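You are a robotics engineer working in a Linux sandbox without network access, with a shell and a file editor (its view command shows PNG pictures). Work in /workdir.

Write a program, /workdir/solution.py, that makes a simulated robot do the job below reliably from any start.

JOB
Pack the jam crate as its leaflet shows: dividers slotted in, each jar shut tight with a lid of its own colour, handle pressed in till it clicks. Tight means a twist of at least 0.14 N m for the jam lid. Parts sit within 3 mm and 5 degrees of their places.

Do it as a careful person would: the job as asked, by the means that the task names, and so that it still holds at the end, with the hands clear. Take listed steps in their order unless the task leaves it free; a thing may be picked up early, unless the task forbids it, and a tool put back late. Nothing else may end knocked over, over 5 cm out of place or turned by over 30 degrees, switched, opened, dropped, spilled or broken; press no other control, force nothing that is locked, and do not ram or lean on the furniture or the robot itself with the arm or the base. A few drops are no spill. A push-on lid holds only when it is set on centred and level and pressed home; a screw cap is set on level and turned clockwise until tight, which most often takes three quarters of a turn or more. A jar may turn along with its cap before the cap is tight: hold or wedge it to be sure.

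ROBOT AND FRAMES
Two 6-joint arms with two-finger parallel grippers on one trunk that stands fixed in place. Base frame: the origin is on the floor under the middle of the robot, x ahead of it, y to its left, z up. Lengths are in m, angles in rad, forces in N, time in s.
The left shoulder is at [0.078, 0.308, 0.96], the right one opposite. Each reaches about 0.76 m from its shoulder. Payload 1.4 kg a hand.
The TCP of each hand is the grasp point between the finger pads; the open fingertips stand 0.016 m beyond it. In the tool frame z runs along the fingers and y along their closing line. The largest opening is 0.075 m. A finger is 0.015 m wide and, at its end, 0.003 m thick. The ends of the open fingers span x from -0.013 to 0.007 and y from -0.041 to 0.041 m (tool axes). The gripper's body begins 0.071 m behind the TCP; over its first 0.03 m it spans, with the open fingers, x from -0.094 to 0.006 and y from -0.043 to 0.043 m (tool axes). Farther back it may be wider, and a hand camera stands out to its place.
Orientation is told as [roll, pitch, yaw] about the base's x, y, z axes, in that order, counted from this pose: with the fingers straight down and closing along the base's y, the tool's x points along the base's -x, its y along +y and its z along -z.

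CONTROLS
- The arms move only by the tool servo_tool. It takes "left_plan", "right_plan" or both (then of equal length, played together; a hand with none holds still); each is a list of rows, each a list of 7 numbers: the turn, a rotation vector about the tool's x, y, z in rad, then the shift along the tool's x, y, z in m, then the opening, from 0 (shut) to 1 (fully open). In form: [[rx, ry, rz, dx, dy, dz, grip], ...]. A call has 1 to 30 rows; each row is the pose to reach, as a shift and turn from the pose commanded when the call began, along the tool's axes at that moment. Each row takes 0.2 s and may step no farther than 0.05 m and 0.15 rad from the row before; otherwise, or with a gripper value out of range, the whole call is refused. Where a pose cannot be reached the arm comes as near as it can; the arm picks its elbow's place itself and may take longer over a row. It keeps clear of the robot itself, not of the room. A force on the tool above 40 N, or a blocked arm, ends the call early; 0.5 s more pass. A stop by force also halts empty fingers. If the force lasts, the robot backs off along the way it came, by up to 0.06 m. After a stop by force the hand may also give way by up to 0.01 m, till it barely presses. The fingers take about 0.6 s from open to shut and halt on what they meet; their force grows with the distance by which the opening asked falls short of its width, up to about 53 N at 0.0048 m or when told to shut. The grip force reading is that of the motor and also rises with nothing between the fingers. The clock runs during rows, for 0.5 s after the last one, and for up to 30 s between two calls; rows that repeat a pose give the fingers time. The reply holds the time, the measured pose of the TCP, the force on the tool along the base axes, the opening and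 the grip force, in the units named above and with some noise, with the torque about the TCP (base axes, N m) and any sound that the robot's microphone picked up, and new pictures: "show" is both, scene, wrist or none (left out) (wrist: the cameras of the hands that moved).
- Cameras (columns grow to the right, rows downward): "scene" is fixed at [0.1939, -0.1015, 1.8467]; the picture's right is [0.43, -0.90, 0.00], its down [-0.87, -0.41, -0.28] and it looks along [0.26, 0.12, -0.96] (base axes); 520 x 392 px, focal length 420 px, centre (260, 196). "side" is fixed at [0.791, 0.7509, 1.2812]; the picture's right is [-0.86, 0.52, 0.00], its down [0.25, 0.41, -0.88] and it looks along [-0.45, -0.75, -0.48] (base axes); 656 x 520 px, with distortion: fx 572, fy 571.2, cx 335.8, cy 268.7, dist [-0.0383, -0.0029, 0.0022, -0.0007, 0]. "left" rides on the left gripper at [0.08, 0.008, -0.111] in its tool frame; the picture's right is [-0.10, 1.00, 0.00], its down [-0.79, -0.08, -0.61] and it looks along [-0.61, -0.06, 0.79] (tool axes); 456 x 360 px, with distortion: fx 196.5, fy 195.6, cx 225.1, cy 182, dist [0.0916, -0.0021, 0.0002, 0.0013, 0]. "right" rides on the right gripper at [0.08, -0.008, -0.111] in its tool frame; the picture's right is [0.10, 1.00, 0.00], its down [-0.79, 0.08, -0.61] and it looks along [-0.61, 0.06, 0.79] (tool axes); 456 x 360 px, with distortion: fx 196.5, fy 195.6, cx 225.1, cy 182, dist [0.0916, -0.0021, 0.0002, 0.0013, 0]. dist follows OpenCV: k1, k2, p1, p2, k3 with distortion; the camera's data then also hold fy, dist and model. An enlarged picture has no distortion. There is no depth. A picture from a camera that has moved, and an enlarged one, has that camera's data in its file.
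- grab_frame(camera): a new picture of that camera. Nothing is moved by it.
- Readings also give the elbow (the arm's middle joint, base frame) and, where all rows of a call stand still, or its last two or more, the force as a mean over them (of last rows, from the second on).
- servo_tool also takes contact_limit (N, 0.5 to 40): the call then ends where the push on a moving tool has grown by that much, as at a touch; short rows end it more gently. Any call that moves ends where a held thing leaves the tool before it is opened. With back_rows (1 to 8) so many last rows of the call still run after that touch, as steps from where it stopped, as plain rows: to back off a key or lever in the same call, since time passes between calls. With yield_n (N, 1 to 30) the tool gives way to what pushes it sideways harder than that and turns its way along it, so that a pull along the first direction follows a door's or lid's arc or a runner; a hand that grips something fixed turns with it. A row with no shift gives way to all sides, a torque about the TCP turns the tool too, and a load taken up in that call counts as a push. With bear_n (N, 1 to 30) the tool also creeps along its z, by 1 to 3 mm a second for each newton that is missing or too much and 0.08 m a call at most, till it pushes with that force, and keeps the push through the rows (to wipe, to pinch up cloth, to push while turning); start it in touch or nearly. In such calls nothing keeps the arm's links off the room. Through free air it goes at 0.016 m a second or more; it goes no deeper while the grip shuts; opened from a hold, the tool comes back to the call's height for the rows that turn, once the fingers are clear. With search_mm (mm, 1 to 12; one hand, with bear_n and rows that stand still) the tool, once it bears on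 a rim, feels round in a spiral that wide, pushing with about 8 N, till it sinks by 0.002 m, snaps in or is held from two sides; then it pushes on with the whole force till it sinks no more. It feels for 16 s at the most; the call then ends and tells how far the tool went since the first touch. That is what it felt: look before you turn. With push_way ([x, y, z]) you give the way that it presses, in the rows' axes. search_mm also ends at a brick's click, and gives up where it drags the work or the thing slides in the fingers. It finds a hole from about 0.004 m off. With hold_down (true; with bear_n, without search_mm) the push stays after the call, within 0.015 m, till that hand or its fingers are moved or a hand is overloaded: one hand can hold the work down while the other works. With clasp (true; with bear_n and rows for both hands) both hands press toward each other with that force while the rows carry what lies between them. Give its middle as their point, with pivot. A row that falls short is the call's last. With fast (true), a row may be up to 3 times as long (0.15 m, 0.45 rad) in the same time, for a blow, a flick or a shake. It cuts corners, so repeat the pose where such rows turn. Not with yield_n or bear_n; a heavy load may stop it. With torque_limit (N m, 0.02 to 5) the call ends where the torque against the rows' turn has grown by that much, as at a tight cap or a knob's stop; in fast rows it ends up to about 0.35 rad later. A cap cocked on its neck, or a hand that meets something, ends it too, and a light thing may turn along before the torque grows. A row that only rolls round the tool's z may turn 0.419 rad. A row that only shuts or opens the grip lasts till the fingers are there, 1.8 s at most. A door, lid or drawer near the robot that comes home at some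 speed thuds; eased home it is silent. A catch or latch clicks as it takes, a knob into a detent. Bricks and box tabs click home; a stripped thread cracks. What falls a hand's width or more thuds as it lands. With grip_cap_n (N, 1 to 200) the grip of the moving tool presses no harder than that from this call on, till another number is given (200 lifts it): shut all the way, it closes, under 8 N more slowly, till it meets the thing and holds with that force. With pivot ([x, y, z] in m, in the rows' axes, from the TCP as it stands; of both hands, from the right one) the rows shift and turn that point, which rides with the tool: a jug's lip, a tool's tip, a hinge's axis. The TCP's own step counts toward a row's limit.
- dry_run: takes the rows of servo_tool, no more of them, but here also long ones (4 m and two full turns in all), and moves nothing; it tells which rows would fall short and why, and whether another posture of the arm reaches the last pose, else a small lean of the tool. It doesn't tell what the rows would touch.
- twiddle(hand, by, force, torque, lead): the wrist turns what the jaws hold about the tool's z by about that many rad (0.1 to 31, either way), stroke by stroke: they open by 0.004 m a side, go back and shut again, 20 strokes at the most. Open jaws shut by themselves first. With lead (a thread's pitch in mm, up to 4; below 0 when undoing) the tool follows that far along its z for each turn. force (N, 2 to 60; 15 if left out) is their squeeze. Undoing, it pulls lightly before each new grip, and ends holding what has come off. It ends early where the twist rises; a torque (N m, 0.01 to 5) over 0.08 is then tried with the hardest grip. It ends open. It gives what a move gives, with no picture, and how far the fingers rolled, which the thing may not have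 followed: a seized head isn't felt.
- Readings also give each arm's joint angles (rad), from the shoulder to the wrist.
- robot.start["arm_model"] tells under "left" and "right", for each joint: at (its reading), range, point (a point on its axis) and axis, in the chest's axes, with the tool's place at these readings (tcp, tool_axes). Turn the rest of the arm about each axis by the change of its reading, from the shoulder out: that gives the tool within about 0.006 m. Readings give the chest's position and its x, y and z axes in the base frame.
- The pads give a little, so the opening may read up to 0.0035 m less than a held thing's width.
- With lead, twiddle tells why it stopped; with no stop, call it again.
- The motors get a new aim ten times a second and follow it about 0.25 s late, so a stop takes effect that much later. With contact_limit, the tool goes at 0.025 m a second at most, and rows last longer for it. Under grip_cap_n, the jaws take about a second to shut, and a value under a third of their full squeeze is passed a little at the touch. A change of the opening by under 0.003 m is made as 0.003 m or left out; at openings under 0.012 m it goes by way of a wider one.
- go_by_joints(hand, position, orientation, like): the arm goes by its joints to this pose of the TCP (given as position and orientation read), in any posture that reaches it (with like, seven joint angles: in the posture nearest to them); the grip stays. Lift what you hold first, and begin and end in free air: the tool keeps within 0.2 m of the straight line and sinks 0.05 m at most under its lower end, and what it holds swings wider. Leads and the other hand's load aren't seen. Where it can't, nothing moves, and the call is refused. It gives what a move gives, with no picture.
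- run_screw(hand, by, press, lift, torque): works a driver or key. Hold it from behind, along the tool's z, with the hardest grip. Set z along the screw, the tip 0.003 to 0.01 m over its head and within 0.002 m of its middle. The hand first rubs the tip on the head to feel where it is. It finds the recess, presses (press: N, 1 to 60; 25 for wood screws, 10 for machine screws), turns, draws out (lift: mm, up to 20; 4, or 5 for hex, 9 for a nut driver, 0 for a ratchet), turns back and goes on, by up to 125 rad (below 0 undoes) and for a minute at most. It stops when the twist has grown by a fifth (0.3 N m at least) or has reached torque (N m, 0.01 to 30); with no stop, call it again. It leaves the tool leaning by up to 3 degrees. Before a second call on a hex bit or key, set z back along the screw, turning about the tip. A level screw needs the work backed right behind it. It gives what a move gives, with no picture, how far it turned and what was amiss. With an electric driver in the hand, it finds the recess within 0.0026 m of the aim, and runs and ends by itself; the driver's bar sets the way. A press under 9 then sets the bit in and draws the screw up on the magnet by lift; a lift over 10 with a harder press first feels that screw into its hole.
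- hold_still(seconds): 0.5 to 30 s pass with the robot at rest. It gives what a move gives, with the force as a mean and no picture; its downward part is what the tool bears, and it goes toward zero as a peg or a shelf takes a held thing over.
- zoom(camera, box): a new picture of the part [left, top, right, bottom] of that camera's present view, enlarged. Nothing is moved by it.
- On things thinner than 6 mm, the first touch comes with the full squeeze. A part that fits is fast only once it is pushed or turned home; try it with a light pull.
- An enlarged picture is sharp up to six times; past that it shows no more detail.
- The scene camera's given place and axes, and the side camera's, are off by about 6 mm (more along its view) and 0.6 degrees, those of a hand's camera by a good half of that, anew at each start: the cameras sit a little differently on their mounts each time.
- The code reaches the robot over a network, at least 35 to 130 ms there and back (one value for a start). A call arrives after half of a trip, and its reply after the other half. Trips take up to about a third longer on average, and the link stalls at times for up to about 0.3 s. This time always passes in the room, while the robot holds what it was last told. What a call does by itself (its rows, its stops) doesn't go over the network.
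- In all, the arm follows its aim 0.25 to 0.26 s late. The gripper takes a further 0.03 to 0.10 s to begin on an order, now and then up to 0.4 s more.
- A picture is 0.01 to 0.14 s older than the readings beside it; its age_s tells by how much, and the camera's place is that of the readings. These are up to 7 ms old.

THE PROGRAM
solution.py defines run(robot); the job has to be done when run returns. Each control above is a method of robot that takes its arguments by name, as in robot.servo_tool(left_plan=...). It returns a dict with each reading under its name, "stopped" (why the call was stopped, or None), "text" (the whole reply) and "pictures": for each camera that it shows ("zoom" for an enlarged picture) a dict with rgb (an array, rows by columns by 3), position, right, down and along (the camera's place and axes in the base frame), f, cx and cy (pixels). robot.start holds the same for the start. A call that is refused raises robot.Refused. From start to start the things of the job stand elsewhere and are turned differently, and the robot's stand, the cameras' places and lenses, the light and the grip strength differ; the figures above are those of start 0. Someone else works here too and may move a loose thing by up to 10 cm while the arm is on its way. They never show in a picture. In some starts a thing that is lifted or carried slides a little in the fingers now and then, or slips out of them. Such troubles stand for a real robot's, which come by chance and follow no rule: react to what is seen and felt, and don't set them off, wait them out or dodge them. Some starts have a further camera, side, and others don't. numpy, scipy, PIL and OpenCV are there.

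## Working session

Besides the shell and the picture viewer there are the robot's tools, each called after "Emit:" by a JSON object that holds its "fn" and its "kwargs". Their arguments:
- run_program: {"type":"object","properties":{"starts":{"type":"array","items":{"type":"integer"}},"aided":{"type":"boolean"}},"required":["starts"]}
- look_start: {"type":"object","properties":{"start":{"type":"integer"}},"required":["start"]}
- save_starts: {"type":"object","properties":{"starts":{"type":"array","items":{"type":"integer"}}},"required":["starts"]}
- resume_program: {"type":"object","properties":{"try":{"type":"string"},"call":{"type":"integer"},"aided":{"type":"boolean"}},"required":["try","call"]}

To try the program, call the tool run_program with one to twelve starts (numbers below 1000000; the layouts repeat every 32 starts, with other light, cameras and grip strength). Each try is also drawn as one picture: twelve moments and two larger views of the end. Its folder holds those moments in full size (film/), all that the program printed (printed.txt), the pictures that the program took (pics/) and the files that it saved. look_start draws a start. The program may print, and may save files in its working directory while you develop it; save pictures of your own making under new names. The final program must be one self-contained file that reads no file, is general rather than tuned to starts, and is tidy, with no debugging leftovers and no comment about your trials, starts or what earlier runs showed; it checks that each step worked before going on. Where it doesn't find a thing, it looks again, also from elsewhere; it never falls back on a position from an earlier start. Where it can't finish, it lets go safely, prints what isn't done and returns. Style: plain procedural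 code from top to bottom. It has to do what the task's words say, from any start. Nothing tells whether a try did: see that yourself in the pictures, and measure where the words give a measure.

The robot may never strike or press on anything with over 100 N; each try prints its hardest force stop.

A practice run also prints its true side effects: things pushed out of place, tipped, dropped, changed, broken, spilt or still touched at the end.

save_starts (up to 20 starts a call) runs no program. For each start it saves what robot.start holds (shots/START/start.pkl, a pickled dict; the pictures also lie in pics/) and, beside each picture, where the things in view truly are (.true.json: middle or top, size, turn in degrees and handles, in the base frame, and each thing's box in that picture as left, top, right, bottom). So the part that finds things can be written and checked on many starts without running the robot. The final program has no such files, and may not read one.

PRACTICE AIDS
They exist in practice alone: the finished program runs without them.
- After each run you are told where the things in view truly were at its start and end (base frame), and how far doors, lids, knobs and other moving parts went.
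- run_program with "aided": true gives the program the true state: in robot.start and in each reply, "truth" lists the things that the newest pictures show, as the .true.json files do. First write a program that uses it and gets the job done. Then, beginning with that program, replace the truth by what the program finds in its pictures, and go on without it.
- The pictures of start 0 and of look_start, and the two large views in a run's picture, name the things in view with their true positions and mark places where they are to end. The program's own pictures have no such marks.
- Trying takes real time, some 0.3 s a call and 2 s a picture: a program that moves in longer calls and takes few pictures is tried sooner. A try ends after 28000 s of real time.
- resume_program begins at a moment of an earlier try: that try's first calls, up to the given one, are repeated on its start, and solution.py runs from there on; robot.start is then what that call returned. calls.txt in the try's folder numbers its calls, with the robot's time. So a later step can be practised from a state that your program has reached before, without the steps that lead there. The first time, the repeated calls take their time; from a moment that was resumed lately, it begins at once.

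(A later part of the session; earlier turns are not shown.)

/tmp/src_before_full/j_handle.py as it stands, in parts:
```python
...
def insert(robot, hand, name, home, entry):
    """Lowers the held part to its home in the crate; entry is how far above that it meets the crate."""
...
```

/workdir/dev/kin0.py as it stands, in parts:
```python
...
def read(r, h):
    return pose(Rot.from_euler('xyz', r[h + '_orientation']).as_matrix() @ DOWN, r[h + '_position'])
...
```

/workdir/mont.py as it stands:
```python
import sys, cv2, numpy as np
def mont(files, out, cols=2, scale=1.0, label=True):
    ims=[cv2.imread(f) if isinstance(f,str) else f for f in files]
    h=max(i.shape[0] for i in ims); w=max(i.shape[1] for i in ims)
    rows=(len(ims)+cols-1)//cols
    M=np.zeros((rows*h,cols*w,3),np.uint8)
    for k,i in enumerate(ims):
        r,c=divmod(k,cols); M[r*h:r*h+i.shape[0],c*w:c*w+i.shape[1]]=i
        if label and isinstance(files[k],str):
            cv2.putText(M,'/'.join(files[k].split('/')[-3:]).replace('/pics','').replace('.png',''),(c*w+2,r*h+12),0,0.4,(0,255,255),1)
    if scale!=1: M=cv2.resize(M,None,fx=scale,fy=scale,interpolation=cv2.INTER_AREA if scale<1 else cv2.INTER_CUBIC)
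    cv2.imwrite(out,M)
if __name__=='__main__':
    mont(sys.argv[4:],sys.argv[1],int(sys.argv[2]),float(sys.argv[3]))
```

Emit:
{"fn": "run_program", "kwargs": {"starts": [2040,2041,2042,2043,28,29,30,31,5020,5021,5022,5023]}}

```text
start 2040: the program ran to its end; ended at 1306 s after 1298 calls; force stops 0; side effects: none; picture: runs/047_start2040/film.png
truly, at the start (base frame, m): jam crate middle [0.486, 0.023, 0.76], turned -77.0 degrees; short divider middle [0.462, -0.155, 0.763], turned 4.0 degrees; short divider middle [0.465, -0.195, 0.763], turned 4.0 degrees; long divider middle [0.467, -0.235, 0.763], turned 4.0 degrees; strawberry jam jar middle [0.354, 0.168, 0.773], turned -89.0 degrees; strawberry jam jar middle [0.517, 0.291, 0.773], turned -117.0 degrees; apricot jam jar middle [0.449, 0.197, 0.773], turned -100.0 degrees; apricot jam jar middle [0.383, 0.287, 0.773], turned 56.0 degrees; damson jam jar middle [0.553, 0.198, 0.773], turned -78.0 degrees; damson jam jar middle [0.372, 0.364, 0.773], turned -1.0 degrees; jam lid middle [0.341, -0.037, 0.747], turned 10.0 degrees; jam lid middle [0.28, -0.234, 0.747], turned -71.0 degrees; jam lid middle [0.284, 0.172, 0.747], turned 175.0 degrees; jam lid middle [0.307, -0.124, 0.747], turned -4.0 degrees; jam lid middle [0.293, 0.106, 0.747], turned -1.0 degrees; jam lid middle [0.297, 0.036, 0.747], turned -125.0 degrees
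truly, at the end (base frame, m): jam crate middle [0.451, -0.013, 0.76], turned -79.0 degrees; short divider middle [0.446, 0.014, 0.762], turned 11.0 degrees; short divider middle [0.457, -0.041, 0.762], turned 11.0 degrees; long divider middle [0.452, -0.013, 0.762], turned 101.0 degrees; strawberry jam jar middle [0.412, 0.037, 0.778], turned -80.0 degrees; strawberry jam jar middle [0.468, 0.047, 0.778], turned 101.0 degrees; apricot jam jar middle [0.423, -0.018, 0.778], turned 101.0 degrees; apricot jam jar middle [0.479, -0.008, 0.778], turned -79.0 degrees; damson jam jar middle [0.489, -0.064, 0.778], turned -79.0 degrees; damson jam jar middle [0.434, -0.075, 0.778], turned -80.0 degrees; jam lid middle [0.468, 0.047, 0.808], turned 86.0 degrees; jam lid middle [0.412, 0.037, 0.808], turned -150.0 degrees; jam lid middle [0.479, -0.008, 0.808], turned -174.0 degrees; jam lid middle [0.423, -0.018, 0.808], turned 22.0 degrees; jam lid middle [0.489, -0.064, 0.808], turned 92.0 degrees; jam lid middle [0.434, -0.075, 0.808], turned -19.0 degrees
The crate is packed.

start 2041: the program ran to its end; ended at 1180 s after 1184 calls; force stops 0; side effects: none; picture: runs/047_start2041/film.png
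truly, at the start (base frame, m): jam crate middle [0.58, -0.022, 0.76], turned -170.0 degrees; short divider middle [0.578, -0.182, 0.763], turned 0.0 degrees; short divider middle [0.578, -0.222, 0.763], turned 0.0 degrees; long divider middle [0.578, -0.262, 0.763], turned 0.0 degrees; strawberry jam jar middle [0.382, 0.062, 0.773], turned -80.0 degrees; strawberry jam jar middle [0.482, 0.299, 0.773], turned 79.0 degrees; apricot jam jar middle [0.53, 0.133, 0.773], turned -92.0 degrees; apricot jam jar middle [0.435, 0.22, 0.773], turned -86.0 degrees; damson jam jar middle [0.617, 0.156, 0.773], turned -159.0 degrees; damson jam jar middle [0.58, 0.252, 0.773], turned -65.0 degrees; jam lid middle [0.368, 0.198, 0.747], turned 117.0 degrees; jam lid middle [0.406, -0.318, 0.747], turned -103.0 degrees; jam lid middle [0.461, 0.128, 0.747], turned 88.0 degrees; jam lid middle [0.432, -0.133, 0.747], turned 89.0 degrees; jam lid middle [0.402, -0.218, 0.747], turned 106.0 degrees; jam lid middle [0.427, -0.075, 0.747], turned -6.0 degrees
truly, at the end (base frame, m): jam crate middle [0.457, -0.093, 0.76], turned -173.0 degrees; short divider middle [0.429, -0.097, 0.762], turned 97.0 degrees; short divider middle [0.486, -0.089, 0.762], turned 97.0 degrees; long divider middle [0.458, -0.093, 0.762], turned 7.0 degrees; strawberry jam jar middle [0.405, -0.129, 0.778], turned -173.0 degrees; strawberry jam jar middle [0.399, -0.073, 0.778], turned 7.0 degrees; apricot jam jar middle [0.463, -0.122, 0.778], turned -173.0 degrees; apricot jam jar middle [0.454, -0.066, 0.778], turned -173.0 degrees; damson jam jar middle [0.516, -0.113, 0.778], turned -173.0 degrees; damson jam jar middle [0.509, -0.057, 0.778], turned -173.0 degrees; jam lid middle [0.399,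 -0.073, 0.808], turned 154.0 degrees; jam lid middle [0.405, -0.129, 0.808], turned -6.0 degrees; jam lid middle [0.463, -0.122, 0.808], turned -153.0 degrees; jam lid middle [0.454, -0.066, 0.808], turned -135.0 degrees; jam lid middle [0.516, -0.113, 0.808], turned -134.0 degrees; jam lid middle [0.509, -0.057, 0.808], turned -126.0 degrees
The crate is packed.

start 2042: the program ran to its end; ended at 1314 s after 1267 calls; force stops 0; side effects: none; picture: runs/047_start2042/film.png
truly, at the start (base frame, m): jam crate middle [0.404, -0.09, 0.76], turned -89.0 degrees; short divider middle [0.404, -0.245, 0.763], turned -4.0 degrees; short divider middle [0.401, -0.285, 0.763], turned -4.0 degrees; long divider middle [0.398, -0.325, 0.763], turned -4.0 degrees; strawberry jam jar middle [0.289, 0.0, 0.773], turned -104.0 degrees; strawberry jam jar middle [0.462, 0.095, 0.773], turned -61.0 degrees; apricot jam jar middle [0.371, 0.072, 0.773], turned 124.0 degrees; apricot jam jar middle [0.284, 0.112, 0.773], turned 165.0 degrees; damson jam jar middle [0.522, -0.023, 0.773], turned 180.0 degrees; damson jam jar middle [0.405, 0.203, 0.773], turned 105.0 degrees; jam lid middle [0.279, -0.113, 0.747], turned 73.0 degrees; jam lid middle [0.224, -0.301, 0.747], turned 99.0 degrees; jam lid middle [0.226, 0.19, 0.747], turned 29.0 degrees; jam lid middle [0.517, -0.166, 0.747], turned -143.0 degrees; jam lid middle [0.231, -0.191, 0.747], turned 0.0 degrees; jam lid middle [0.206, 0.098, 0.747], turned -104.0 degrees
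truly, at the end (base frame, m): jam crate middle [0.407, -0.084, 0.76], turned -91.0 degrees; short divider middle [0.407, -0.055, 0.762], turned -1.0 degrees; short divider middle [0.406, -0.112, 0.762], turned -1.0 degrees; long divider middle [0.406, -0.084, 0.762], turned 89.0 degrees; strawberry jam jar middle [0.38, -0.027, 0.778], turned 89.0 degrees; strawberry jam jar middle [0.436, -0.028, 0.778], turned 89.0 degrees; apricot jam jar middle [0.379, -0.083, 0.778], turned 89.0 degrees; apricot jam jar middle [0.436, -0.083, 0.778], turned -92.0 degrees; damson jam jar middle [0.435, -0.141, 0.778], turned 89.0 degrees; damson jam jar middle [0.378, -0.14, 0.778], turned 89.0 degrees; jam lid middle [0.436, -0.028, 0.808], turned 160.0 degrees; jam lid middle [0.38, -0.027, 0.808], turned -104.0 degrees; jam lid middle [0.436, -0.083, 0.808], turned 125.0 degrees; jam lid middle [0.379, -0.083, 0.808], turned 36.0 degrees; jam lid middle [0.435, -0.141, 0.808], turned 119.0 degrees; jam lid middle [0.378, -0.14, 0.808], turned -22.0 degrees
The crate is packed.

start 2043: the program ran to its end; ended at 1312 s after 1382 calls; force stops 0; side effects: none; picture: runs/047_start2043/film.png
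truly, at the start (base frame, m): jam crate middle [0.565, -0.08, 0.76], turned -90.0 degrees; short divider middle [0.555, -0.224, 0.763], turned -1.0 degrees; short divider middle [0.555, -0.264, 0.763], turned -1.0 degrees; long divider middle [0.554, -0.304, 0.763], turned -1.0 degrees; strawberry jam jar middle [0.438, 0.093, 0.773], turned -161.0 degrees; strawberry jam jar middle [0.656, 0.15, 0.773], turned -151.0 degrees; apricot jam jar middle [0.548, 0.115, 0.773], turned -6.0 degrees; apricot jam jar middle [0.425, 0.189, 0.773], turned -100.0 degrees; damson jam jar middle [0.644, 0.07, 0.773], turned 105.0 degrees; damson jam jar middle [0.567, 0.219, 0.773], turned -53.0 degrees; jam lid middle [0.381, -0.202, 0.747], turned -95.0 degrees; jam lid middle [0.377, -0.38, 0.747], turned -39.0 degrees; jam lid middle [0.369, -0.023, 0.747], turned 115.0 degrees; jam lid middle [0.673, -0.078, 0.747], turned -153.0 degrees; jam lid middle [0.402, -0.309, 0.747], turned -17.0 degrees; jam lid middle [0.434, -0.136, 0.747], turned -113.0 degrees
truly, at the end (base frame, m): jam crate middle [0.466, -0.08, 0.76], turned -93.0 degrees; short divider middle [0.468, -0.051, 0.762], turned -3.0 degrees; short divider middle [0.465, -0.108, 0.762], turned -3.0 degrees; long divider middle [0.466, -0.08, 0.762], turned 87.0 degrees; strawberry jam jar middle [0.497, -0.023, 0.778], turned 87.0 degrees; strawberry jam jar middle [0.441, -0.022, 0.778], turned -93.0 degrees; apricot jam jar middle [0.495, -0.08, 0.778], turned -93.0 degrees; apricot jam jar middle [0.439, -0.077, 0.778], turned -93.0 degrees; damson jam jar middle [0.436, -0.134, 0.778], turned 87.0 degrees; damson jam jar middle [0.491, -0.137, 0.778], turned 87.0 degrees; jam lid middle [0.441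, -0.022, 0.808], turned 127.0 degrees; jam lid middle [0.497, -0.023, 0.808], turned 102.0 degrees; jam lid middle [0.495, -0.08, 0.808], turned -45.0 degrees; jam lid middle [0.439, -0.077, 0.808], turned 10.0 degrees; jam lid middle [0.436, -0.134, 0.808], turned 78.0 degrees; jam lid middle [0.491, -0.137, 0.808], turned -12.0 degrees
The crate is packed.

start 28: the program ran to its end; ended at 1191 s after 1212 calls; force stops 0; side effects: none; picture: runs/047_start28/film.png
truly, at the start (base frame, m): jam crate middle [0.552, -0.001, 0.76], turned -78.0 degrees; short divider middle [0.487, -0.191, 0.763], turned 2.0 degrees; short divider middle [0.489, -0.231, 0.763], turned 2.0 degrees; long divider middle [0.49, -0.271, 0.763], turned 2.0 degrees; strawberry jam jar middle [0.391, 0.102, 0.773], turned -115.0 degrees; strawberry jam jar middle [0.6, 0.277, 0.773], turned -140.0 degrees; apricot jam jar middle [0.496, 0.172, 0.773], turned 143.0 degrees; apricot jam jar middle [0.399, 0.25, 0.773], turned -151.0 degrees; damson jam jar middle [0.605, 0.17, 0.773], turned -114.0 degrees; damson jam jar middle [0.503, 0.273, 0.773], turned -102.0 degrees; jam lid middle [0.354, 0.005, 0.747], turned -172.0 degrees; jam lid middle [0.339, -0.352, 0.747], turned 98.0 degrees; jam lid middle [0.329, 0.201, 0.747], turned -1.0 degrees; jam lid middle [0.327, -0.106, 0.747], turned -102.0 degrees; jam lid middle [0.328, -0.262, 0.747], turned 69.0 degrees; jam lid middle [0.428, -0.003, 0.747], turned 51.0 degrees
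truly, at the end (base frame, m): jam crate middle [0.473, -0.039, 0.76], turned -79.0 degrees; short divider middle [0.468, -0.011, 0.762], turned 10.0 degrees; short divider middle [0.479, -0.067, 0.762], turned 11.0 degrees; long divider middle [0.474, -0.039, 0.762], turned 101.0 degrees; strawberry jam jar middle [0.492, 0.021, 0.778], turned -80.0 degrees; strawberry jam jar middle [0.435, 0.01, 0.778], turned 101.0 degrees; apricot jam jar middle [0.502, -0.034, 0.778], turned 99.0 degrees; apricot jam jar middle [0.447, -0.045, 0.778], turned 99.0 degrees; damson jam jar middle [0.456, -0.1, 0.778], turned -80.0 degrees; damson jam jar middle [0.511, -0.09, 0.778], turned -80.0 degrees; jam lid middle [0.492, 0.021, 0.808], turned -88.0 degrees; jam lid middle [0.435, 0.01, 0.808], turned 2.0 degrees; jam lid middle [0.447, -0.045, 0.808], turned 82.0 degrees; jam lid middle [0.502, -0.034, 0.808], turned 55.0 degrees; jam lid middle [0.456, -0.1, 0.808], turned -162.0 degrees; jam lid middle [0.511, -0.09, 0.808], turned -143.0 degrees
The crate is packed.

start 29: the program ran to its end; ended at 1193 s after 1237 calls; force stops 0; side effects: none; picture: runs/047_start29/film.png
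truly, at the start (base frame, m): jam crate middle [0.525, -0.039, 0.76], turned -89.0 degrees; short divider middle [0.528, -0.206, 0.763], turned 1.0 degrees; short divider middle [0.529, -0.246, 0.763], turned 1.0 degrees; long divider middle [0.53, -0.286, 0.763], turned 1.0 degrees; strawberry jam jar middle [0.375, 0.173, 0.773], turned -80.0 degrees; strawberry jam jar middle [0.577, 0.253, 0.773], turned -147.0 degrees; apricot jam jar middle [0.52, 0.145, 0.773], turned -61.0 degrees; apricot jam jar middle [0.382, 0.257, 0.773], turned -31.0 degrees; damson jam jar middle [0.603, 0.13, 0.773], turned -74.0 degrees; damson jam jar middle [0.467, 0.257, 0.773], turned -113.0 degrees; jam lid middle [0.343, -0.091, 0.747], turned -99.0 degrees; jam lid middle [0.414, -0.088, 0.747], turned -103.0 degrees; jam lid middle [0.369, 0.075, 0.747], turned -41.0 degrees; jam lid middle [0.358, -0.165, 0.747], turned -127.0 degrees; jam lid middle [0.371, -0.309, 0.747], turned -16.0 degrees; jam lid middle [0.402, 0.002, 0.747], turned 168.0 degrees
truly, at the end (base frame, m): jam crate middle [0.459, -0.071, 0.76], turned -94.0 degrees; short divider middle [0.461, -0.043, 0.762], turned -4.0 degrees; short divider middle [0.457, -0.099, 0.762], turned -4.0 degrees; long divider middle [0.459, -0.071, 0.762], turned 86.0 degrees; strawberry jam jar middle [0.492, -0.016, 0.778], turned -94.0 degrees; strawberry jam jar middle [0.436, -0.013, 0.778], turned 86.0 degrees; apricot jam jar middle [0.488, -0.074, 0.778], turned -95.0 degrees; apricot jam jar middle [0.431, -0.07, 0.778], turned -95.0 degrees; damson jam jar middle [0.483, -0.129, 0.778], turned -95.0 degrees; damson jam jar middle [0.427, -0.126, 0.778], turned 85.0 degrees; jam lid middle [0.436,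 -0.013, 0.808], turned -14.0 degrees; jam lid middle [0.492, -0.016, 0.808], turned 59.0 degrees; jam lid middle [0.488, -0.074, 0.808], turned 157.0 degrees; jam lid middle [0.431, -0.07, 0.808], turned 25.0 degrees; jam lid middle [0.427, -0.126, 0.808], turned 56.0 degrees; jam lid middle [0.483, -0.129, 0.808], turned -106.0 degrees
The crate is packed.

start 30: the program ran to its end; ended at 1195 s after 1257 calls; force stops 0; side effects: none; picture: runs/047_start30/film.png
truly, at the start (base frame, m): jam crate middle [0.536, 0.023, 0.76], turned -86.0 degrees; short divider middle [0.584, -0.147, 0.763], turned -5.0 degrees; short divider middle [0.581, -0.186, 0.763], turned -5.0 degrees; long divider middle [0.578, -0.226, 0.763], turned -5.0 degrees; strawberry jam jar middle [0.423, 0.278, 0.773], turned -90.0 degrees; strawberry jam jar middle [0.623, 0.323, 0.773], turned 21.0 degrees; apricot jam jar middle [0.518, 0.171, 0.773], turned -80.0 degrees; apricot jam jar middle [0.414, 0.203, 0.773], turned 86.0 degrees; damson jam jar middle [0.664, 0.175, 0.773], turned -93.0 degrees; damson jam jar middle [0.498, 0.262, 0.773], turned 18.0 degrees; jam lid middle [0.407, -0.028, 0.747], turned -81.0 degrees; jam lid middle [0.399, -0.284, 0.747], turned -79.0 degrees; jam lid middle [0.389, 0.107, 0.747], turned -9.0 degrees; jam lid middle [0.652, -0.026, 0.747], turned -51.0 degrees; jam lid middle [0.419, -0.164, 0.747], turned 80.0 degrees; jam lid middle [0.401, 0.04, 0.747], turned 150.0 degrees
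truly, at the end (base frame, m): jam crate middle [0.461, -0.013, 0.76], turned -88.0 degrees; short divider middle [0.46, 0.016, 0.762], turned 2.0 degrees; short divider middle [0.462, -0.041, 0.762], turned 3.0 degrees; long divider middle [0.462, -0.013, 0.762], turned 92.0 degrees; strawberry jam jar middle [0.488, 0.046, 0.778], turned 92.0 degrees; strawberry jam jar middle [0.431, 0.043, 0.778], turned -88.0 degrees; apricot jam jar middle [0.432, -0.013, 0.778], turned -87.0 degrees; apricot jam jar middle [0.49, -0.011, 0.778], turned 92.0 degrees; damson jam jar middle [0.436, -0.069, 0.778], turned -87.0 degrees; damson jam jar middle [0.493, -0.067, 0.778], turned -87.0 degrees; jam lid middle [0.488, 0.046, 0.808], turned 24.0 degrees; jam lid middle [0.431, 0.043, 0.808], turned 80.0 degrees; jam lid middle [0.49, -0.011, 0.808], turned 75.0 degrees; jam lid middle [0.432, -0.013, 0.808], turned 18.0 degrees; jam lid middle [0.436, -0.069, 0.808], turned -121.0 degrees; jam lid middle [0.493, -0.067, 0.808], turned -89.0 degrees
The crate is packed.

start 31: the program ran to its end; ended at 1161 s after 1257 calls; force stops 0; side effects: none; picture: runs/047_start31/film.png
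truly, at the start (base frame, m): jam crate middle [0.515, -0.03, 0.76], turned -90.0 degrees; short divider middle [0.532, -0.179, 0.763], turned 2.0 degrees; short divider middle [0.533, -0.219, 0.763], turned 2.0 degrees; long divider middle [0.535, -0.259, 0.763], turned 2.0 degrees; strawberry jam jar middle [0.359, 0.175, 0.773], turned -157.0 degrees; strawberry jam jar middle [0.565, 0.237, 0.773], turned -136.0 degrees; apricot jam jar middle [0.495, 0.12, 0.773], turned -69.0 degrees; apricot jam jar middle [0.363, 0.266, 0.773], turned 160.0 degrees; damson jam jar middle [0.578, 0.116, 0.773], turned -11.0 degrees; damson jam jar middle [0.465, 0.224, 0.773], turned -73.0 degrees; jam lid middle [0.349, -0.018, 0.747], turned 110.0 degrees; jam lid middle [0.363, -0.312, 0.747], turned 72.0 degrees; jam lid middle [0.369, 0.057, 0.747], turned 34.0 degrees; jam lid middle [0.348, -0.13, 0.747], turned 20.0 degrees; jam lid middle [0.414, -0.09, 0.747], turned 179.0 degrees; jam lid middle [0.337, -0.216, 0.747], turned 143.0 degrees
truly, at the end (base frame, m): jam crate middle [0.471, -0.028, 0.76], turned -93.0 degrees; short divider middle [0.472, 0.0, 0.762], turned -3.0 degrees; short divider middle [0.47, -0.056, 0.762], turned -3.0 degrees; long divider middle [0.471, -0.027, 0.762], turned 87.0 degrees; strawberry jam jar middle [0.503, 0.029, 0.778], turned 87.0 degrees; strawberry jam jar middle [0.445, 0.031, 0.778], turned 86.0 degrees; apricot jam jar middle [0.444, -0.026, 0.778], turned -94.0 degrees; apricot jam jar middle [0.5, -0.028, 0.778], turned 87.0 degrees; damson jam jar middle [0.498, -0.085, 0.778], turned -93.0 degrees; damson jam jar middle [0.441, -0.083, 0.778], turned -93.0 degrees; jam lid middle [0.445, 0.031, 0.808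], turned -156.0 degrees; jam lid middle [0.503, 0.029, 0.808], turned 174.0 degrees; jam lid middle [0.444, -0.026, 0.808], turned 121.0 degrees; jam lid middle [0.5, -0.028, 0.808], turned 167.0 degrees; jam lid middle [0.498, -0.085, 0.808], turned -79.0 degrees; jam lid middle [0.441, -0.083, 0.808], turned -78.0 degrees
The crate is packed.

start 5020: the program ran to its end; ended at 1135 s after 1208 calls; force stops 0; side effects: none; picture: runs/047_start5020/film.png
truly, at the start (base frame, m): jam crate middle [0.552, -0.001, 0.76], turned -78.0 degrees; short divider middle [0.487, -0.191, 0.763], turned 2.0 degrees; short divider middle [0.489, -0.231, 0.763], turned 2.0 degrees; long divider middle [0.49, -0.271, 0.763], turned 2.0 degrees; strawberry jam jar middle [0.391, 0.102, 0.773], turned -115.0 degrees; strawberry jam jar middle [0.6, 0.277, 0.773], turned -140.0 degrees; apricot jam jar middle [0.496, 0.172, 0.773], turned 143.0 degrees; apricot jam jar middle [0.399, 0.25, 0.773], turned -151.0 degrees; damson jam jar middle [0.605, 0.17, 0.773], turned -114.0 degrees; damson jam jar middle [0.503, 0.273, 0.773], turned -102.0 degrees; jam lid middle [0.354, 0.005, 0.747], turned -172.0 degrees; jam lid middle [0.339, -0.352, 0.747], turned 98.0 degrees; jam lid middle [0.329, 0.201, 0.747], turned -1.0 degrees; jam lid middle [0.327, -0.106, 0.747], turned -102.0 degrees; jam lid middle [0.328, -0.262, 0.747], turned 69.0 degrees; jam lid middle [0.428, -0.003, 0.747], turned 51.0 degrees
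truly, at the end (base frame, m): jam crate middle [0.463, -0.043, 0.76], turned -80.0 degrees; short divider middle [0.458, -0.015, 0.762], turned 10.0 degrees; short divider middle [0.468, -0.071, 0.762], turned 10.0 degrees; long divider middle [0.463, -0.043, 0.762], turned 100.0 degrees; strawberry jam jar middle [0.483, 0.019, 0.778], turned 100.0 degrees; strawberry jam jar middle [0.426, 0.009, 0.778], turned 100.0 degrees; apricot jam jar middle [0.492, -0.039, 0.778], turned 99.0 degrees; apricot jam jar middle [0.435, -0.049, 0.778], turned 98.0 degrees; damson jam jar middle [0.445, -0.104, 0.778], turned -81.0 degrees; damson jam jar middle [0.502, -0.094, 0.778], turned -81.0 degrees; jam lid middle [0.483, 0.019, 0.808], turned -29.0 degrees; jam lid middle [0.426, 0.009, 0.808], turned 17.0 degrees; jam lid middle [0.435, -0.049, 0.808], turned 60.0 degrees; jam lid middle [0.492, -0.039, 0.808], turned 57.0 degrees; jam lid middle [0.445, -0.104, 0.808], turned -154.0 degrees; jam lid middle [0.502, -0.094, 0.808], turned 135.0 degrees
The crate is packed.

start 5021: the program ran to its end; ended at 1165 s after 1262 calls; force stops 0; side effects: none; picture: runs/047_start5021/film.png
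truly, at the start (base frame, m): jam crate middle [0.525, -0.039, 0.76], turned -89.0 degrees; short divider middle [0.528, -0.206, 0.763], turned 1.0 degrees; short divider middle [0.529, -0.246, 0.763], turned 1.0 degrees; long divider middle [0.53, -0.286, 0.763], turned 1.0 degrees; strawberry jam jar middle [0.375, 0.173, 0.773], turned -80.0 degrees; strawberry jam jar middle [0.577, 0.253, 0.773], turned -147.0 degrees; apricot jam jar middle [0.52, 0.145, 0.773], turned -61.0 degrees; apricot jam jar middle [0.382, 0.257, 0.773], turned -31.0 degrees; damson jam jar middle [0.603, 0.13, 0.773], turned -74.0 degrees; damson jam jar middle [0.467, 0.257, 0.773], turned -113.0 degrees; jam lid middle [0.343, -0.091, 0.747], turned -99.0 degrees; jam lid middle [0.414, -0.088, 0.747], turned -103.0 degrees; jam lid middle [0.369, 0.075, 0.747], turned -41.0 degrees; jam lid middle [0.358, -0.165, 0.747], turned -127.0 degrees; jam lid middle [0.371, -0.309, 0.747], turned -16.0 degrees; jam lid middle [0.402, 0.002, 0.747], turned 168.0 degrees
truly, at the end (base frame, m): jam crate middle [0.461, -0.07, 0.76], turned -90.0 degrees; short divider middle [0.461, -0.042, 0.762], turned 0.0 degrees; short divider middle [0.461, -0.099, 0.762], turned 0.0 degrees; long divider middle [0.461, -0.07, 0.762], turned 90.0 degrees; strawberry jam jar middle [0.489, -0.013, 0.778], turned -90.0 degrees; strawberry jam jar middle [0.434, -0.015, 0.778], turned 90.0 degrees; apricot jam jar middle [0.489, -0.071, 0.778], turned -91.0 degrees; apricot jam jar middle [0.433, -0.069, 0.778], turned -90.0 degrees; damson jam jar middle [0.49, -0.128, 0.778], turned -91.0 degrees; damson jam jar middle [0.433, -0.127, 0.778], turned -91.0 degrees; jam lid middle [0.434, -0.015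, 0.808], turned -18.0 degrees; jam lid middle [0.489, -0.013, 0.808], turned 17.0 degrees; jam lid middle [0.489, -0.071, 0.808], turned 153.0 degrees; jam lid middle [0.433, -0.069, 0.808], turned 60.0 degrees; jam lid middle [0.49, -0.128, 0.808], turned 81.0 degrees; jam lid middle [0.433, -0.127, 0.808], turned -66.0 degrees
The crate is packed.

start 5022: the program ran to its end; ended at 1333 s after 1349 calls; force stops 0; side effects: none; picture: runs/047_start5022/film.png
truly, at the start (base frame, m): jam crate middle [0.536, 0.023, 0.76], turned -86.0 degrees; short divider middle [0.584, -0.147, 0.763], turned -5.0 degrees; short divider middle [0.581, -0.186, 0.763], turned -5.0 degrees; long divider middle [0.578, -0.226, 0.763], turned -5.0 degrees; strawberry jam jar middle [0.423, 0.278, 0.773], turned -90.0 degrees; strawberry jam jar middle [0.623, 0.323, 0.773], turned 21.0 degrees; apricot jam jar middle [0.518, 0.171, 0.773], turned -80.0 degrees; apricot jam jar middle [0.414, 0.203, 0.773], turned 86.0 degrees; damson jam jar middle [0.664, 0.175, 0.773], turned -93.0 degrees; damson jam jar middle [0.498, 0.262, 0.773], turned 18.0 degrees; jam lid middle [0.407, -0.028, 0.747], turned -81.0 degrees; jam lid middle [0.399, -0.284, 0.747], turned -79.0 degrees; jam lid middle [0.389, 0.107, 0.747], turned -9.0 degrees; jam lid middle [0.652, -0.026, 0.747], turned -51.0 degrees; jam lid middle [0.419, -0.164, 0.747], turned 80.0 degrees; jam lid middle [0.401, 0.04, 0.747], turned 150.0 degrees
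truly, at the end (base frame, m): jam crate middle [0.461, -0.014, 0.76], turned -88.0 degrees; short divider middle [0.46, 0.014, 0.762], turned 2.0 degrees; short divider middle [0.462, -0.043, 0.762], turned 2.0 degrees; long divider middle [0.461, -0.014, 0.762], turned 92.0 degrees; strawberry jam jar middle [0.488, 0.043, 0.778], turned 92.0 degrees; strawberry jam jar middle [0.431, 0.041, 0.778], turned -88.0 degrees; apricot jam jar middle [0.434, -0.017, 0.778], turned -88.0 degrees; apricot jam jar middle [0.489, -0.012, 0.778], turned 92.0 degrees; damson jam jar middle [0.435, -0.071, 0.778], turned -88.0 degrees; damson jam jar middle [0.492, -0.069, 0.778], turned -88.0 degrees; jam lid middle [0.431, 0.041, 0.808], turned -3.0 degrees; jam lid middle [0.488, 0.043, 0.808], turned 79.0 degrees; jam lid middle [0.434, -0.017, 0.808], turned -30.0 degrees; jam lid middle [0.489, -0.012, 0.808], turned 130.0 degrees; jam lid middle [0.435, -0.071, 0.808], turned -120.0 degrees; jam lid middle [0.492, -0.069, 0.808], turned -72.0 degrees
The crate is packed.

start 5023: the program ran to its end; ended at 1181 s after 1217 calls; force stops 0; side effects: none; picture: runs/047_start5023/film.png
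truly, at the start (base frame, m): jam crate middle [0.515, -0.03, 0.76], turned -90.0 degrees; short divider middle [0.532, -0.179, 0.763], turned 2.0 degrees; short divider middle [0.533, -0.219, 0.763], turned 2.0 degrees; long divider middle [0.535, -0.259, 0.763], turned 2.0 degrees; strawberry jam jar middle [0.359, 0.175, 0.773], turned -157.0 degrees; strawberry jam jar middle [0.565, 0.237, 0.773], turned -136.0 degrees; apricot jam jar middle [0.495, 0.12, 0.773], turned -69.0 degrees; apricot jam jar middle [0.363, 0.266, 0.773], turned 160.0 degrees; damson jam jar middle [0.578, 0.116, 0.773], turned -11.0 degrees; damson jam jar middle [0.465, 0.224, 0.773], turned -73.0 degrees; jam lid middle [0.349, -0.018, 0.747], turned 110.0 degrees; jam lid middle [0.363, -0.312, 0.747], turned 72.0 degrees; jam lid middle [0.369, 0.057, 0.747], turned 34.0 degrees; jam lid middle [0.348, -0.13, 0.747], turned 20.0 degrees; jam lid middle [0.414, -0.09, 0.747], turned 179.0 degrees; jam lid middle [0.337, -0.216, 0.747], turned 143.0 degrees
truly, at the end (base frame, m): jam crate middle [0.472, -0.035, 0.76], turned -92.0 degrees; short divider middle [0.473, -0.006, 0.762], turned -2.0 degrees; short divider middle [0.471, -0.063, 0.762], turned -2.0 degrees; long divider middle [0.472, -0.035, 0.762], turned 88.0 degrees; strawberry jam jar middle [0.503, 0.02, 0.778], turned 88.0 degrees; strawberry jam jar middle [0.445, 0.023, 0.778], turned 88.0 degrees; apricot jam jar middle [0.502, -0.034, 0.778], turned -92.0 degrees; apricot jam jar middle [0.445, -0.035, 0.778], turned -92.0 degrees; damson jam jar middle [0.499, -0.091, 0.778], turned -92.0 degrees; damson jam jar middle [0.443, -0.089, 0.778], turned -92.0 degrees; jam lid middle [0.503, 0.02, 0.808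], turned -140.0 degrees; jam lid middle [0.445, 0.023, 0.808], turned -91.0 degrees; jam lid middle [0.502, -0.034, 0.808], turned -149.0 degrees; jam lid middle [0.445, -0.035, 0.808], turned -178.0 degrees; jam lid middle [0.443, -0.089, 0.808], turned -64.0 degrees; jam lid middle [0.499, -0.091, 0.808], turned -68.0 degrees
The crate is packed.
```

```bash
cd /workdir; cat > /tmp/chk.py <<'E'
import numpy as np
D={ # crate, 3 dividers, 6 jars (x mm, y mm, degrees)
2040:"451 -13 -79;446 14 11;457 -41 11;452 -13 101;412 37 -80;468 47 101;423 -18 101;479 -8 -79;489 -64 -79;434 -75 -80",
2041:"457 -93 -173;429 -97 97;486 -89 97;458 -93 7;405 -129 -173;399 -73 7;463 -122 -173;454 -66 -173;516 -113 -173;509 -57 -173",
2042:"407 -84 -91;407 -55 -1;406 -112 -1;406 -84 89;380 -27 89;436 -28 89;379 -83 89;436 -83 -92;435 -141 89;378 -140 89",
2043:"466 -80 -93;468 -51 -3;465 -108 -3;466 -80 87;497 -23 87;441 -22 -93;495 -80 -93;439 -77 -93;436 -134 87;491 -137 87",
28:"473 -39 -79;468 -11 10;479 -67 11;474 -39 101;492 21 -80;435 10 101;502 -34 99;447 -45 99;456 -100 -80;511 -90 -80",
29:"459 -71 -94;461 -43 -4;457 -99 -4;459 -71 86;492 -16 -94;436 -13 86;488 -74 -95;431 -70 -95;483 -129 -95;427 -126 85",
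30:"461 -13 -88;460 16 2;462 -41 3;462 -13 92;488 46 92;431 43 -88;432 -13 -87;490 -11 92;436 -69 -87;493 -67 -87",
31:"471 -28 -93;472 0 -3;470 -56 -3;471 -27 87;503 29 87;445 31 86;444 -26 -94;500 -28 87;498 -85 -93;441 -83 -93",
5020:"463 -43 -80;458 -15 10;468 -71 10;463 -43 100;483 19 100;426 9 100;492 -39 99;435 -49 98;445 -104 -81;502 -94 -81",
5021:"461 -70 -90;461 -42 0;461 -99 0;461 -70 90;489 -13 -90;434 -15 90;489 -71 -91;433 -69 -90;490 -128 -91;433 -127 -91",
5022:"461 -14 -88;460 14 2;462 -43 2;461 -14 92;488 43 92;431 41 -88;434 -17 -88;489 -12 92;435 -71 -88;492 -69 -88",
5023:"472 -35 -92;473 -6 -2;471 -63 -2;472 -35 88;503 20 88;445 23 88;502 -34 -92;445 -35 -92;499 -91 -92;443 -89 -92"}
for k,v in D.items():
    a=np.array([[float(x) for x in r.split()] for r in v.split(';')]); t=np.radians(a[0,2])
    R=np.array([[np.cos(t),-np.sin(t)],[np.sin(t),np.cos(t)]]); L=(a[1:,:2]-a[0,:2])@R
    T=np.array([(28.5,0),(28.5,0),(0,0)]+[(57,28.7)]*2+[(0,28.7)]*2+[(57,28.7)]*2)
    e=np.linalg.norm(np.abs(L)-T,axis=1); ang=(a[1:,2]-a[0,2]-np.r_[90,90,np.zeros(7)]+90)%180-90
    print(k,'worst divider %.1f mm, worst jar %.1f mm, worst angle %.0f'%(e[:3].max(),e[3:].max(),np.abs(ang).max()),'columns',np.round(L[3:,0]/57).astype(int))
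E
python3 /tmp/chk.py
python3 - <<'E'
import glob
for d in sorted(glob.glob('/workdir/runs/047_start*')):
    rows=[l.split() for l in open(d+'/calls.txt') if l[0].isdigit()]
    out=[];n=0
    for r in rows+[['0','0','s','end']]:
        if r[3]=='zoom':
            if n==0: first=r
            n+=1
        else:
            if n>=4 and float(first[1])>0: out.append('%s@%.0fs(%d)'%(first[0],float(first[1]),n))
            n=0
    print(d.split('start')[1],open(d+'/printed.txt').read().strip(),out)
E
sed -n 1,3p runs/047_start28/calls.txt; find runs/047_start28/pics -type f | sort | sed -n '1,8p'; python3 -c "
import cv2; print(cv2.imread('/workdir/runs/047_start28/film.png').shape)"
```

```text
2040 worst divider 1.1 mm, worst jar 1.5 mm, worst angle 1 columns [-1 -1  0  0  1  1]
2041 worst divider 1.0 mm, worst jar 2.6 mm, worst angle 0 columns [ 1  1  0  0 -1 -1]
2042 worst divider 1.0 mm, worst jar 1.5 mm, worst angle 1 columns [-1 -1  0  0  1  1]
2043 worst divider 0.7 mm, worst jar 2.2 mm, worst angle 0 columns [-1 -1  0  0  1  1]
28 worst divider 1.0 mm, worst jar 2.2 mm, worst angle 2 columns [-1 -1  0  0  1  1]
29 worst divider 0.4 mm, worst jar 1.9 mm, worst angle 1 columns [-1 -1  0  0  1  1]
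30 worst divider 1.0 mm, worst jar 2.6 mm, worst angle 1 columns [-1 -1  0  0  1  1]
31 worst divider 1.0 mm, worst jar 1.9 mm, worst angle 1 columns [-1 -1  0  0  1  1]
5020 worst divider 0.1 mm, worst jar 1.9 mm, worst angle 2 columns [-1 -1  0  0  1  1]
5021 worst divider 0.5 mm, worst jar 2.6 mm, worst angle 1 columns [-1 -1  0  0  1  1]
5022 worst divider 0.5 mm, worst jar 2.6 mm, worst angle 0 columns [-1 -1  0  0  1  1]
5023 worst divider 0.5 mm, worst jar 2.6 mm, worst angle 0 columns [-1 -1  0  0  1  1]
2040 The crate is packed. ['3@7s(27)', '52@63s(15)', '92@104s(4)', '160@164s(4)', '226@220s(4)', '1176@1200s(4)', '1196@1221s(4)', '1203@1225s(4)', '1228@1245s(4)', '1235@1249s(4)', '1255@1264s(4)', '1262@1268s(4)']
2041 The crate is packed. ['3@6s(15)', '40@58s(15)', '139@156s(4)', '184@197s(4)', '230@241s(4)', '1127@1123s(4)', '1146@1143s(4)', '1152@1146s(4)']
2042 The crate is packed. ['3@8s(15)', '40@59s(15)', '56@69s(4)', '99@107s(4)', '146@149s(4)', '257@268s(4)', '292@312s(13)', '1206@1252s(4)', '1224@1272s(4)', '1231@1276s(4)']
2043 The crate is packed. ['3@6s(15)', '40@56s(15)', '104@115s(4)', '161@161s(4)', '207@199s(4)', '281@273s(27)', '342@326s(15)', '1314@1248s(4)', '1334@1269s(4)', '1340@1272s(4)']
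28 The crate is packed. ['3@8s(19)', '44@61s(15)', '114@133s(4)', '169@179s(4)', '217@219s(4)', '1144@1124s(4)', '1166@1147s(4)', '1173@1151s(4)']
29 The crate is packed. ['3@8s(15)', '40@58s(15)', '141@162s(4)', '193@205s(4)', '239@243s(4)', '1177@1134s(4)', '1195@1153s(4)', '1201@1156s(4)']
30 The crate is packed. ['3@7s(15)', '40@57s(15)', '134@159s(4)', '186@202s(4)', '235@242s(4)', '327@332s(15)', '1192@1132s(4)', '1216@1157s(4)', '1223@1160s(4)']
31 The crate is packed. ['3@8s(15)', '40@57s(15)', '109@116s(4)', '158@156s(4)', '205@194s(4)', '1196@1103s(4)', '1216@1123s(4)', '1221@1125s(4)']
5020 The crate is packed. ['3@5s(15)', '40@54s(15)', '117@128s(4)', '165@167s(4)', '210@202s(4)', '1144@1075s(4)', '1163@1094s(4)', '1168@1097s(4)']
5021 The crate is packed. ['3@8s(18)', '43@58s(15)', '141@155s(4)', '186@192s(4)', '232@228s(4)', '1197@1104s(4)', '1219@1126s(4)', '1226@1129s(4)']
5022 The crate is packed. ['3@7s(15)', '40@58s(15)', '134@165s(4)', '199@218s(4)', '247@259s(4)', '530@526s(10)', '1283@1269s(4)', '1304@1290s(4)', '1311@1294s(4)']
5023 The crate is packed. ['3@8s(15)', '40@59s(15)', '105@126s(4)', '150@163s(4)', '198@202s(4)', '348@343s(14)', '1073@1038s(4)', '1155@1120s(4)', '1173@1140s(4)', '1180@1143s(4)']
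1 3.4 s servo_tool
2 8.0 s servo_tool
3 8.1 s zoom
runs/047_start28/pics/000_left.json
runs/047_start28/pics/000_left.png
runs/047_start28/pics/000_right.json
runs/047_start28/pics/000_right.png
runs/047_start28/pics/000_scene.json
runs/047_start28/pics/000_scene.png
runs/047_start28/pics/000_side.json
runs/047_start28/pics/000_side.png
(1000, 1280, 3)
```

View /workdir/runs/047_start28/film.png

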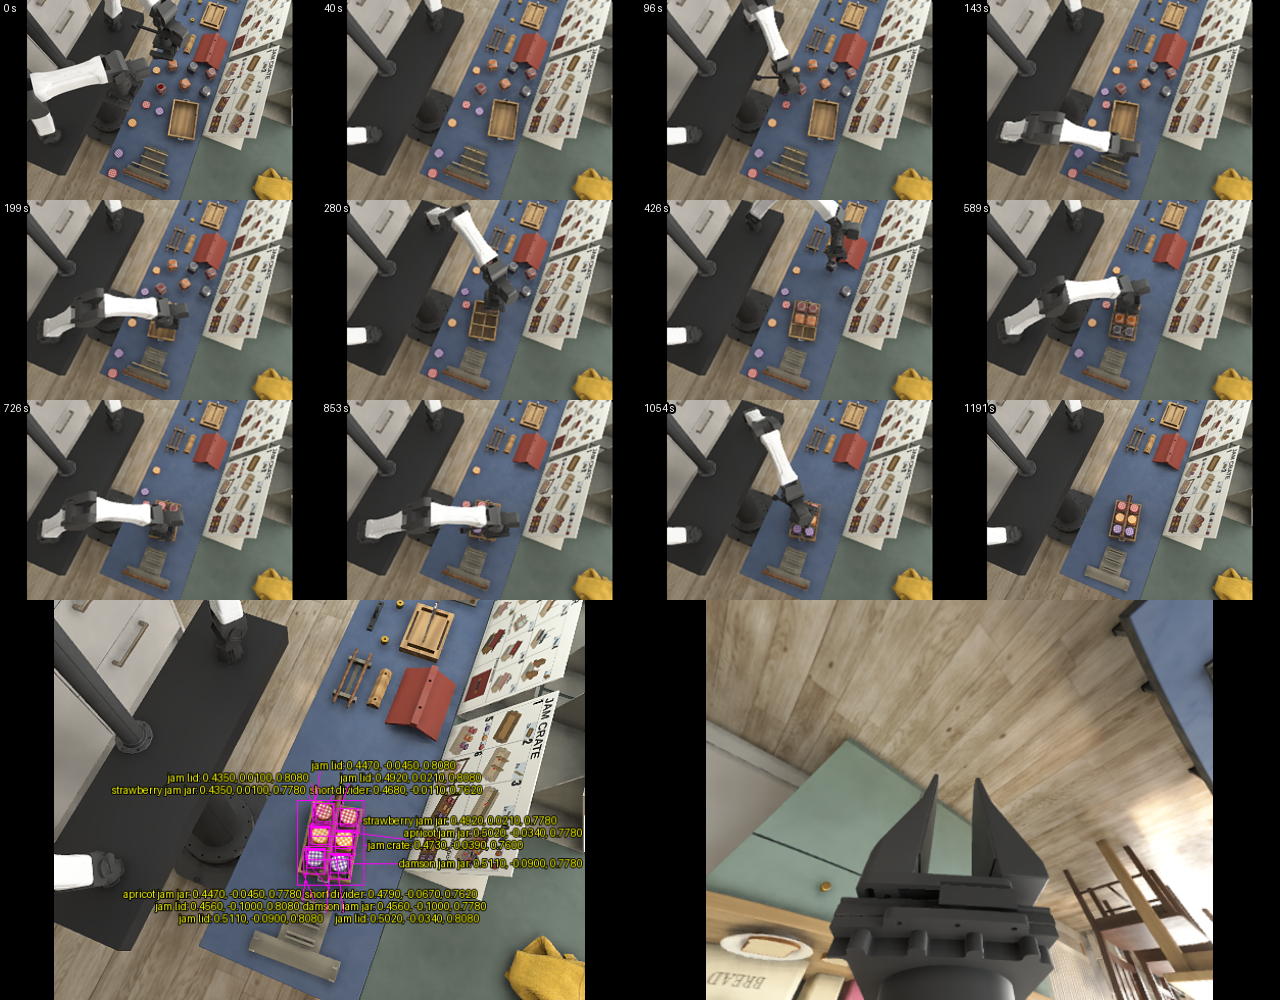

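```bash
cd /workdir; python3 - <<'E'
import glob,os,re,cv2,numpy as np
from mont import mont
def pics(s): 
    fs=glob.glob(f'runs/047_start{s}/pics/*.png'); return sorted(fs,key=lambda f:int(os.path.basename(f).split('_')[0]))
fs=pics(2042); print(len(fs),[os.path.basename(f) for f in fs[4:10]],os.path.basename(fs[-1]))
for s,c in ((2042,292),(2043,281),(2043,342),(30,327),(5022,530),(5023,348)):
    rows=[l.split() for l in open(f'runs/047_start{s}/calls.txt')]
    print(s,' '.join('%s:%s%s'%(r[0],r[1],r[3][0]) for r in rows[c-16:c+1]))
E
cat >> /tmp/chk.py <<'E'
A=[]
for k,v in D.items():
    a=np.array([[float(x) for x in r.split()] for r in v.split(';')]); t=np.radians(a[0,2])
    R=np.array([[np.cos(t),-np.sin(t)],[np.sin(t),np.cos(t)]]); L=(a[4:,:2]-a[0,:2])@R
    A.append(L-np.c_[57*np.round(L[:,0]/57),28.7*np.sign(L[:,1])])
A=np.concatenate(A); print('mean',A.mean(0).round(2),'sd',A.std(0).round(2),'max',np.abs(A).max(0).round(1))
E
python3 /tmp/chk.py | tail -1
```

```text
361 ['004_zoom.png', '005_zoom.png', '006_zoom.png', '007_zoom.png', '009_zoom.png', '010_zoom.png'] 1326_zoom.png
2042 277:292.9z 278:293.6z 279:295.1s 280:295.2z 281:296.8s 282:297.0z 283:298.6s 284:300.1s 285:301.1s 286:301.2z 287:301.6z 288:303.2s 289:304.4s 290:305.2s 291:311.5s 292:311.6z 293:312.2z
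2043 266:253.8z 267:254.6s 268:256.0s 269:256.8s 270:257.5s 271:257.6z 272:258.5s 273:259.2s 274:260.1s 275:261.6s 276:263.0s 277:264.0s 278:264.0z 279:267.8s 280:272.6s 281:272.6z 282:273.1z
2043 327:308.8s 328:309.7s 329:310.5s 330:311.3s 331:312.1s 332:312.9s 333:313.7s 334:314.4s 335:315.2s 336:316.2s 337:317.6s 338:318.4s 339:318.4z 340:319.9s 341:326.3s 342:326.4z 343:327.0z
30 312:316.0z 313:317.5s 314:318.5s 315:319.9s 316:319.9z 317:320.4z 318:323.2s 319:323.3z 320:323.4z 321:323.9z 322:325.4s 323:325.4z 324:326.7s 325:327.7s 326:332.1s 327:332.2z 328:332.6z
5022 515:509.3z 516:510.2s 517:511.0s 518:512.2s 519:513.1s 520:513.9s 521:514.7s 522:515.5s 523:515.6z 524:516.5s 525:517.4s 526:518.2s 527:519.4s 528:520.4s 529:525.4s 530:525.5z 531:526.1z
5023 333:325.4s 334:326.8s 335:328.4s 336:329.2s 337:329.3z 338:329.8z 339:335.1s 340:335.2z 341:335.3z 342:335.8z 343:337.3s 344:337.4z 345:338.7s 346:339.5s 347:342.7s 348:342.8z 349:343.3z
mean [-0.22  0.51] sd [1.11 0.84] max [2.4 2. ]
```

```bash
cd /workdir; cat > /tmp/pp.py <<'E'
import glob,os,json,cv2,numpy as np,sys
sys.path.insert(0,'/workdir')
from mont import mont
def zooms(s):
    fs=sorted(glob.glob(f'/workdir/runs/047_start{s}/pics/*_zoom.png'),key=lambda f:int(os.path.basename(f).split('_')[0]))
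    calls=[int(l.split()[0]) for l in open(f'/workdir/runs/047_start{s}/calls.txt') if l.split()[3]=='zoom']
    assert len(fs)==len(calls),(len(fs),len(calls)); return dict(zip(calls,fs))
def tile(f,label,size=(300,232)):
    im=cv2.resize(cv2.imread(f),size,interpolation=cv2.INTER_AREA); cv2.putText(im,label,(3,14),0,.5,(0,255,255),1); return im
E
python3 - <<'E'
exec(open('/tmp/pp.py').read())
ims=[]
for s,c in ((2042,292),(2043,281),(2043,342),(30,327),(5022,530),(5023,348)):
    z=zooms(s); ks=sorted(z); i=ks.index(c)
    j=i
    while ks[j+1]==ks[j]+1: j+=1
    for k in ks[i-4:i]+[ks[j]]+[ks[j+3]]: ims.append(tile(z[k],f'{s}:{k}'))
mont(ims,'v/a.png',6,1.0)
E
```

```text
(no output)
```

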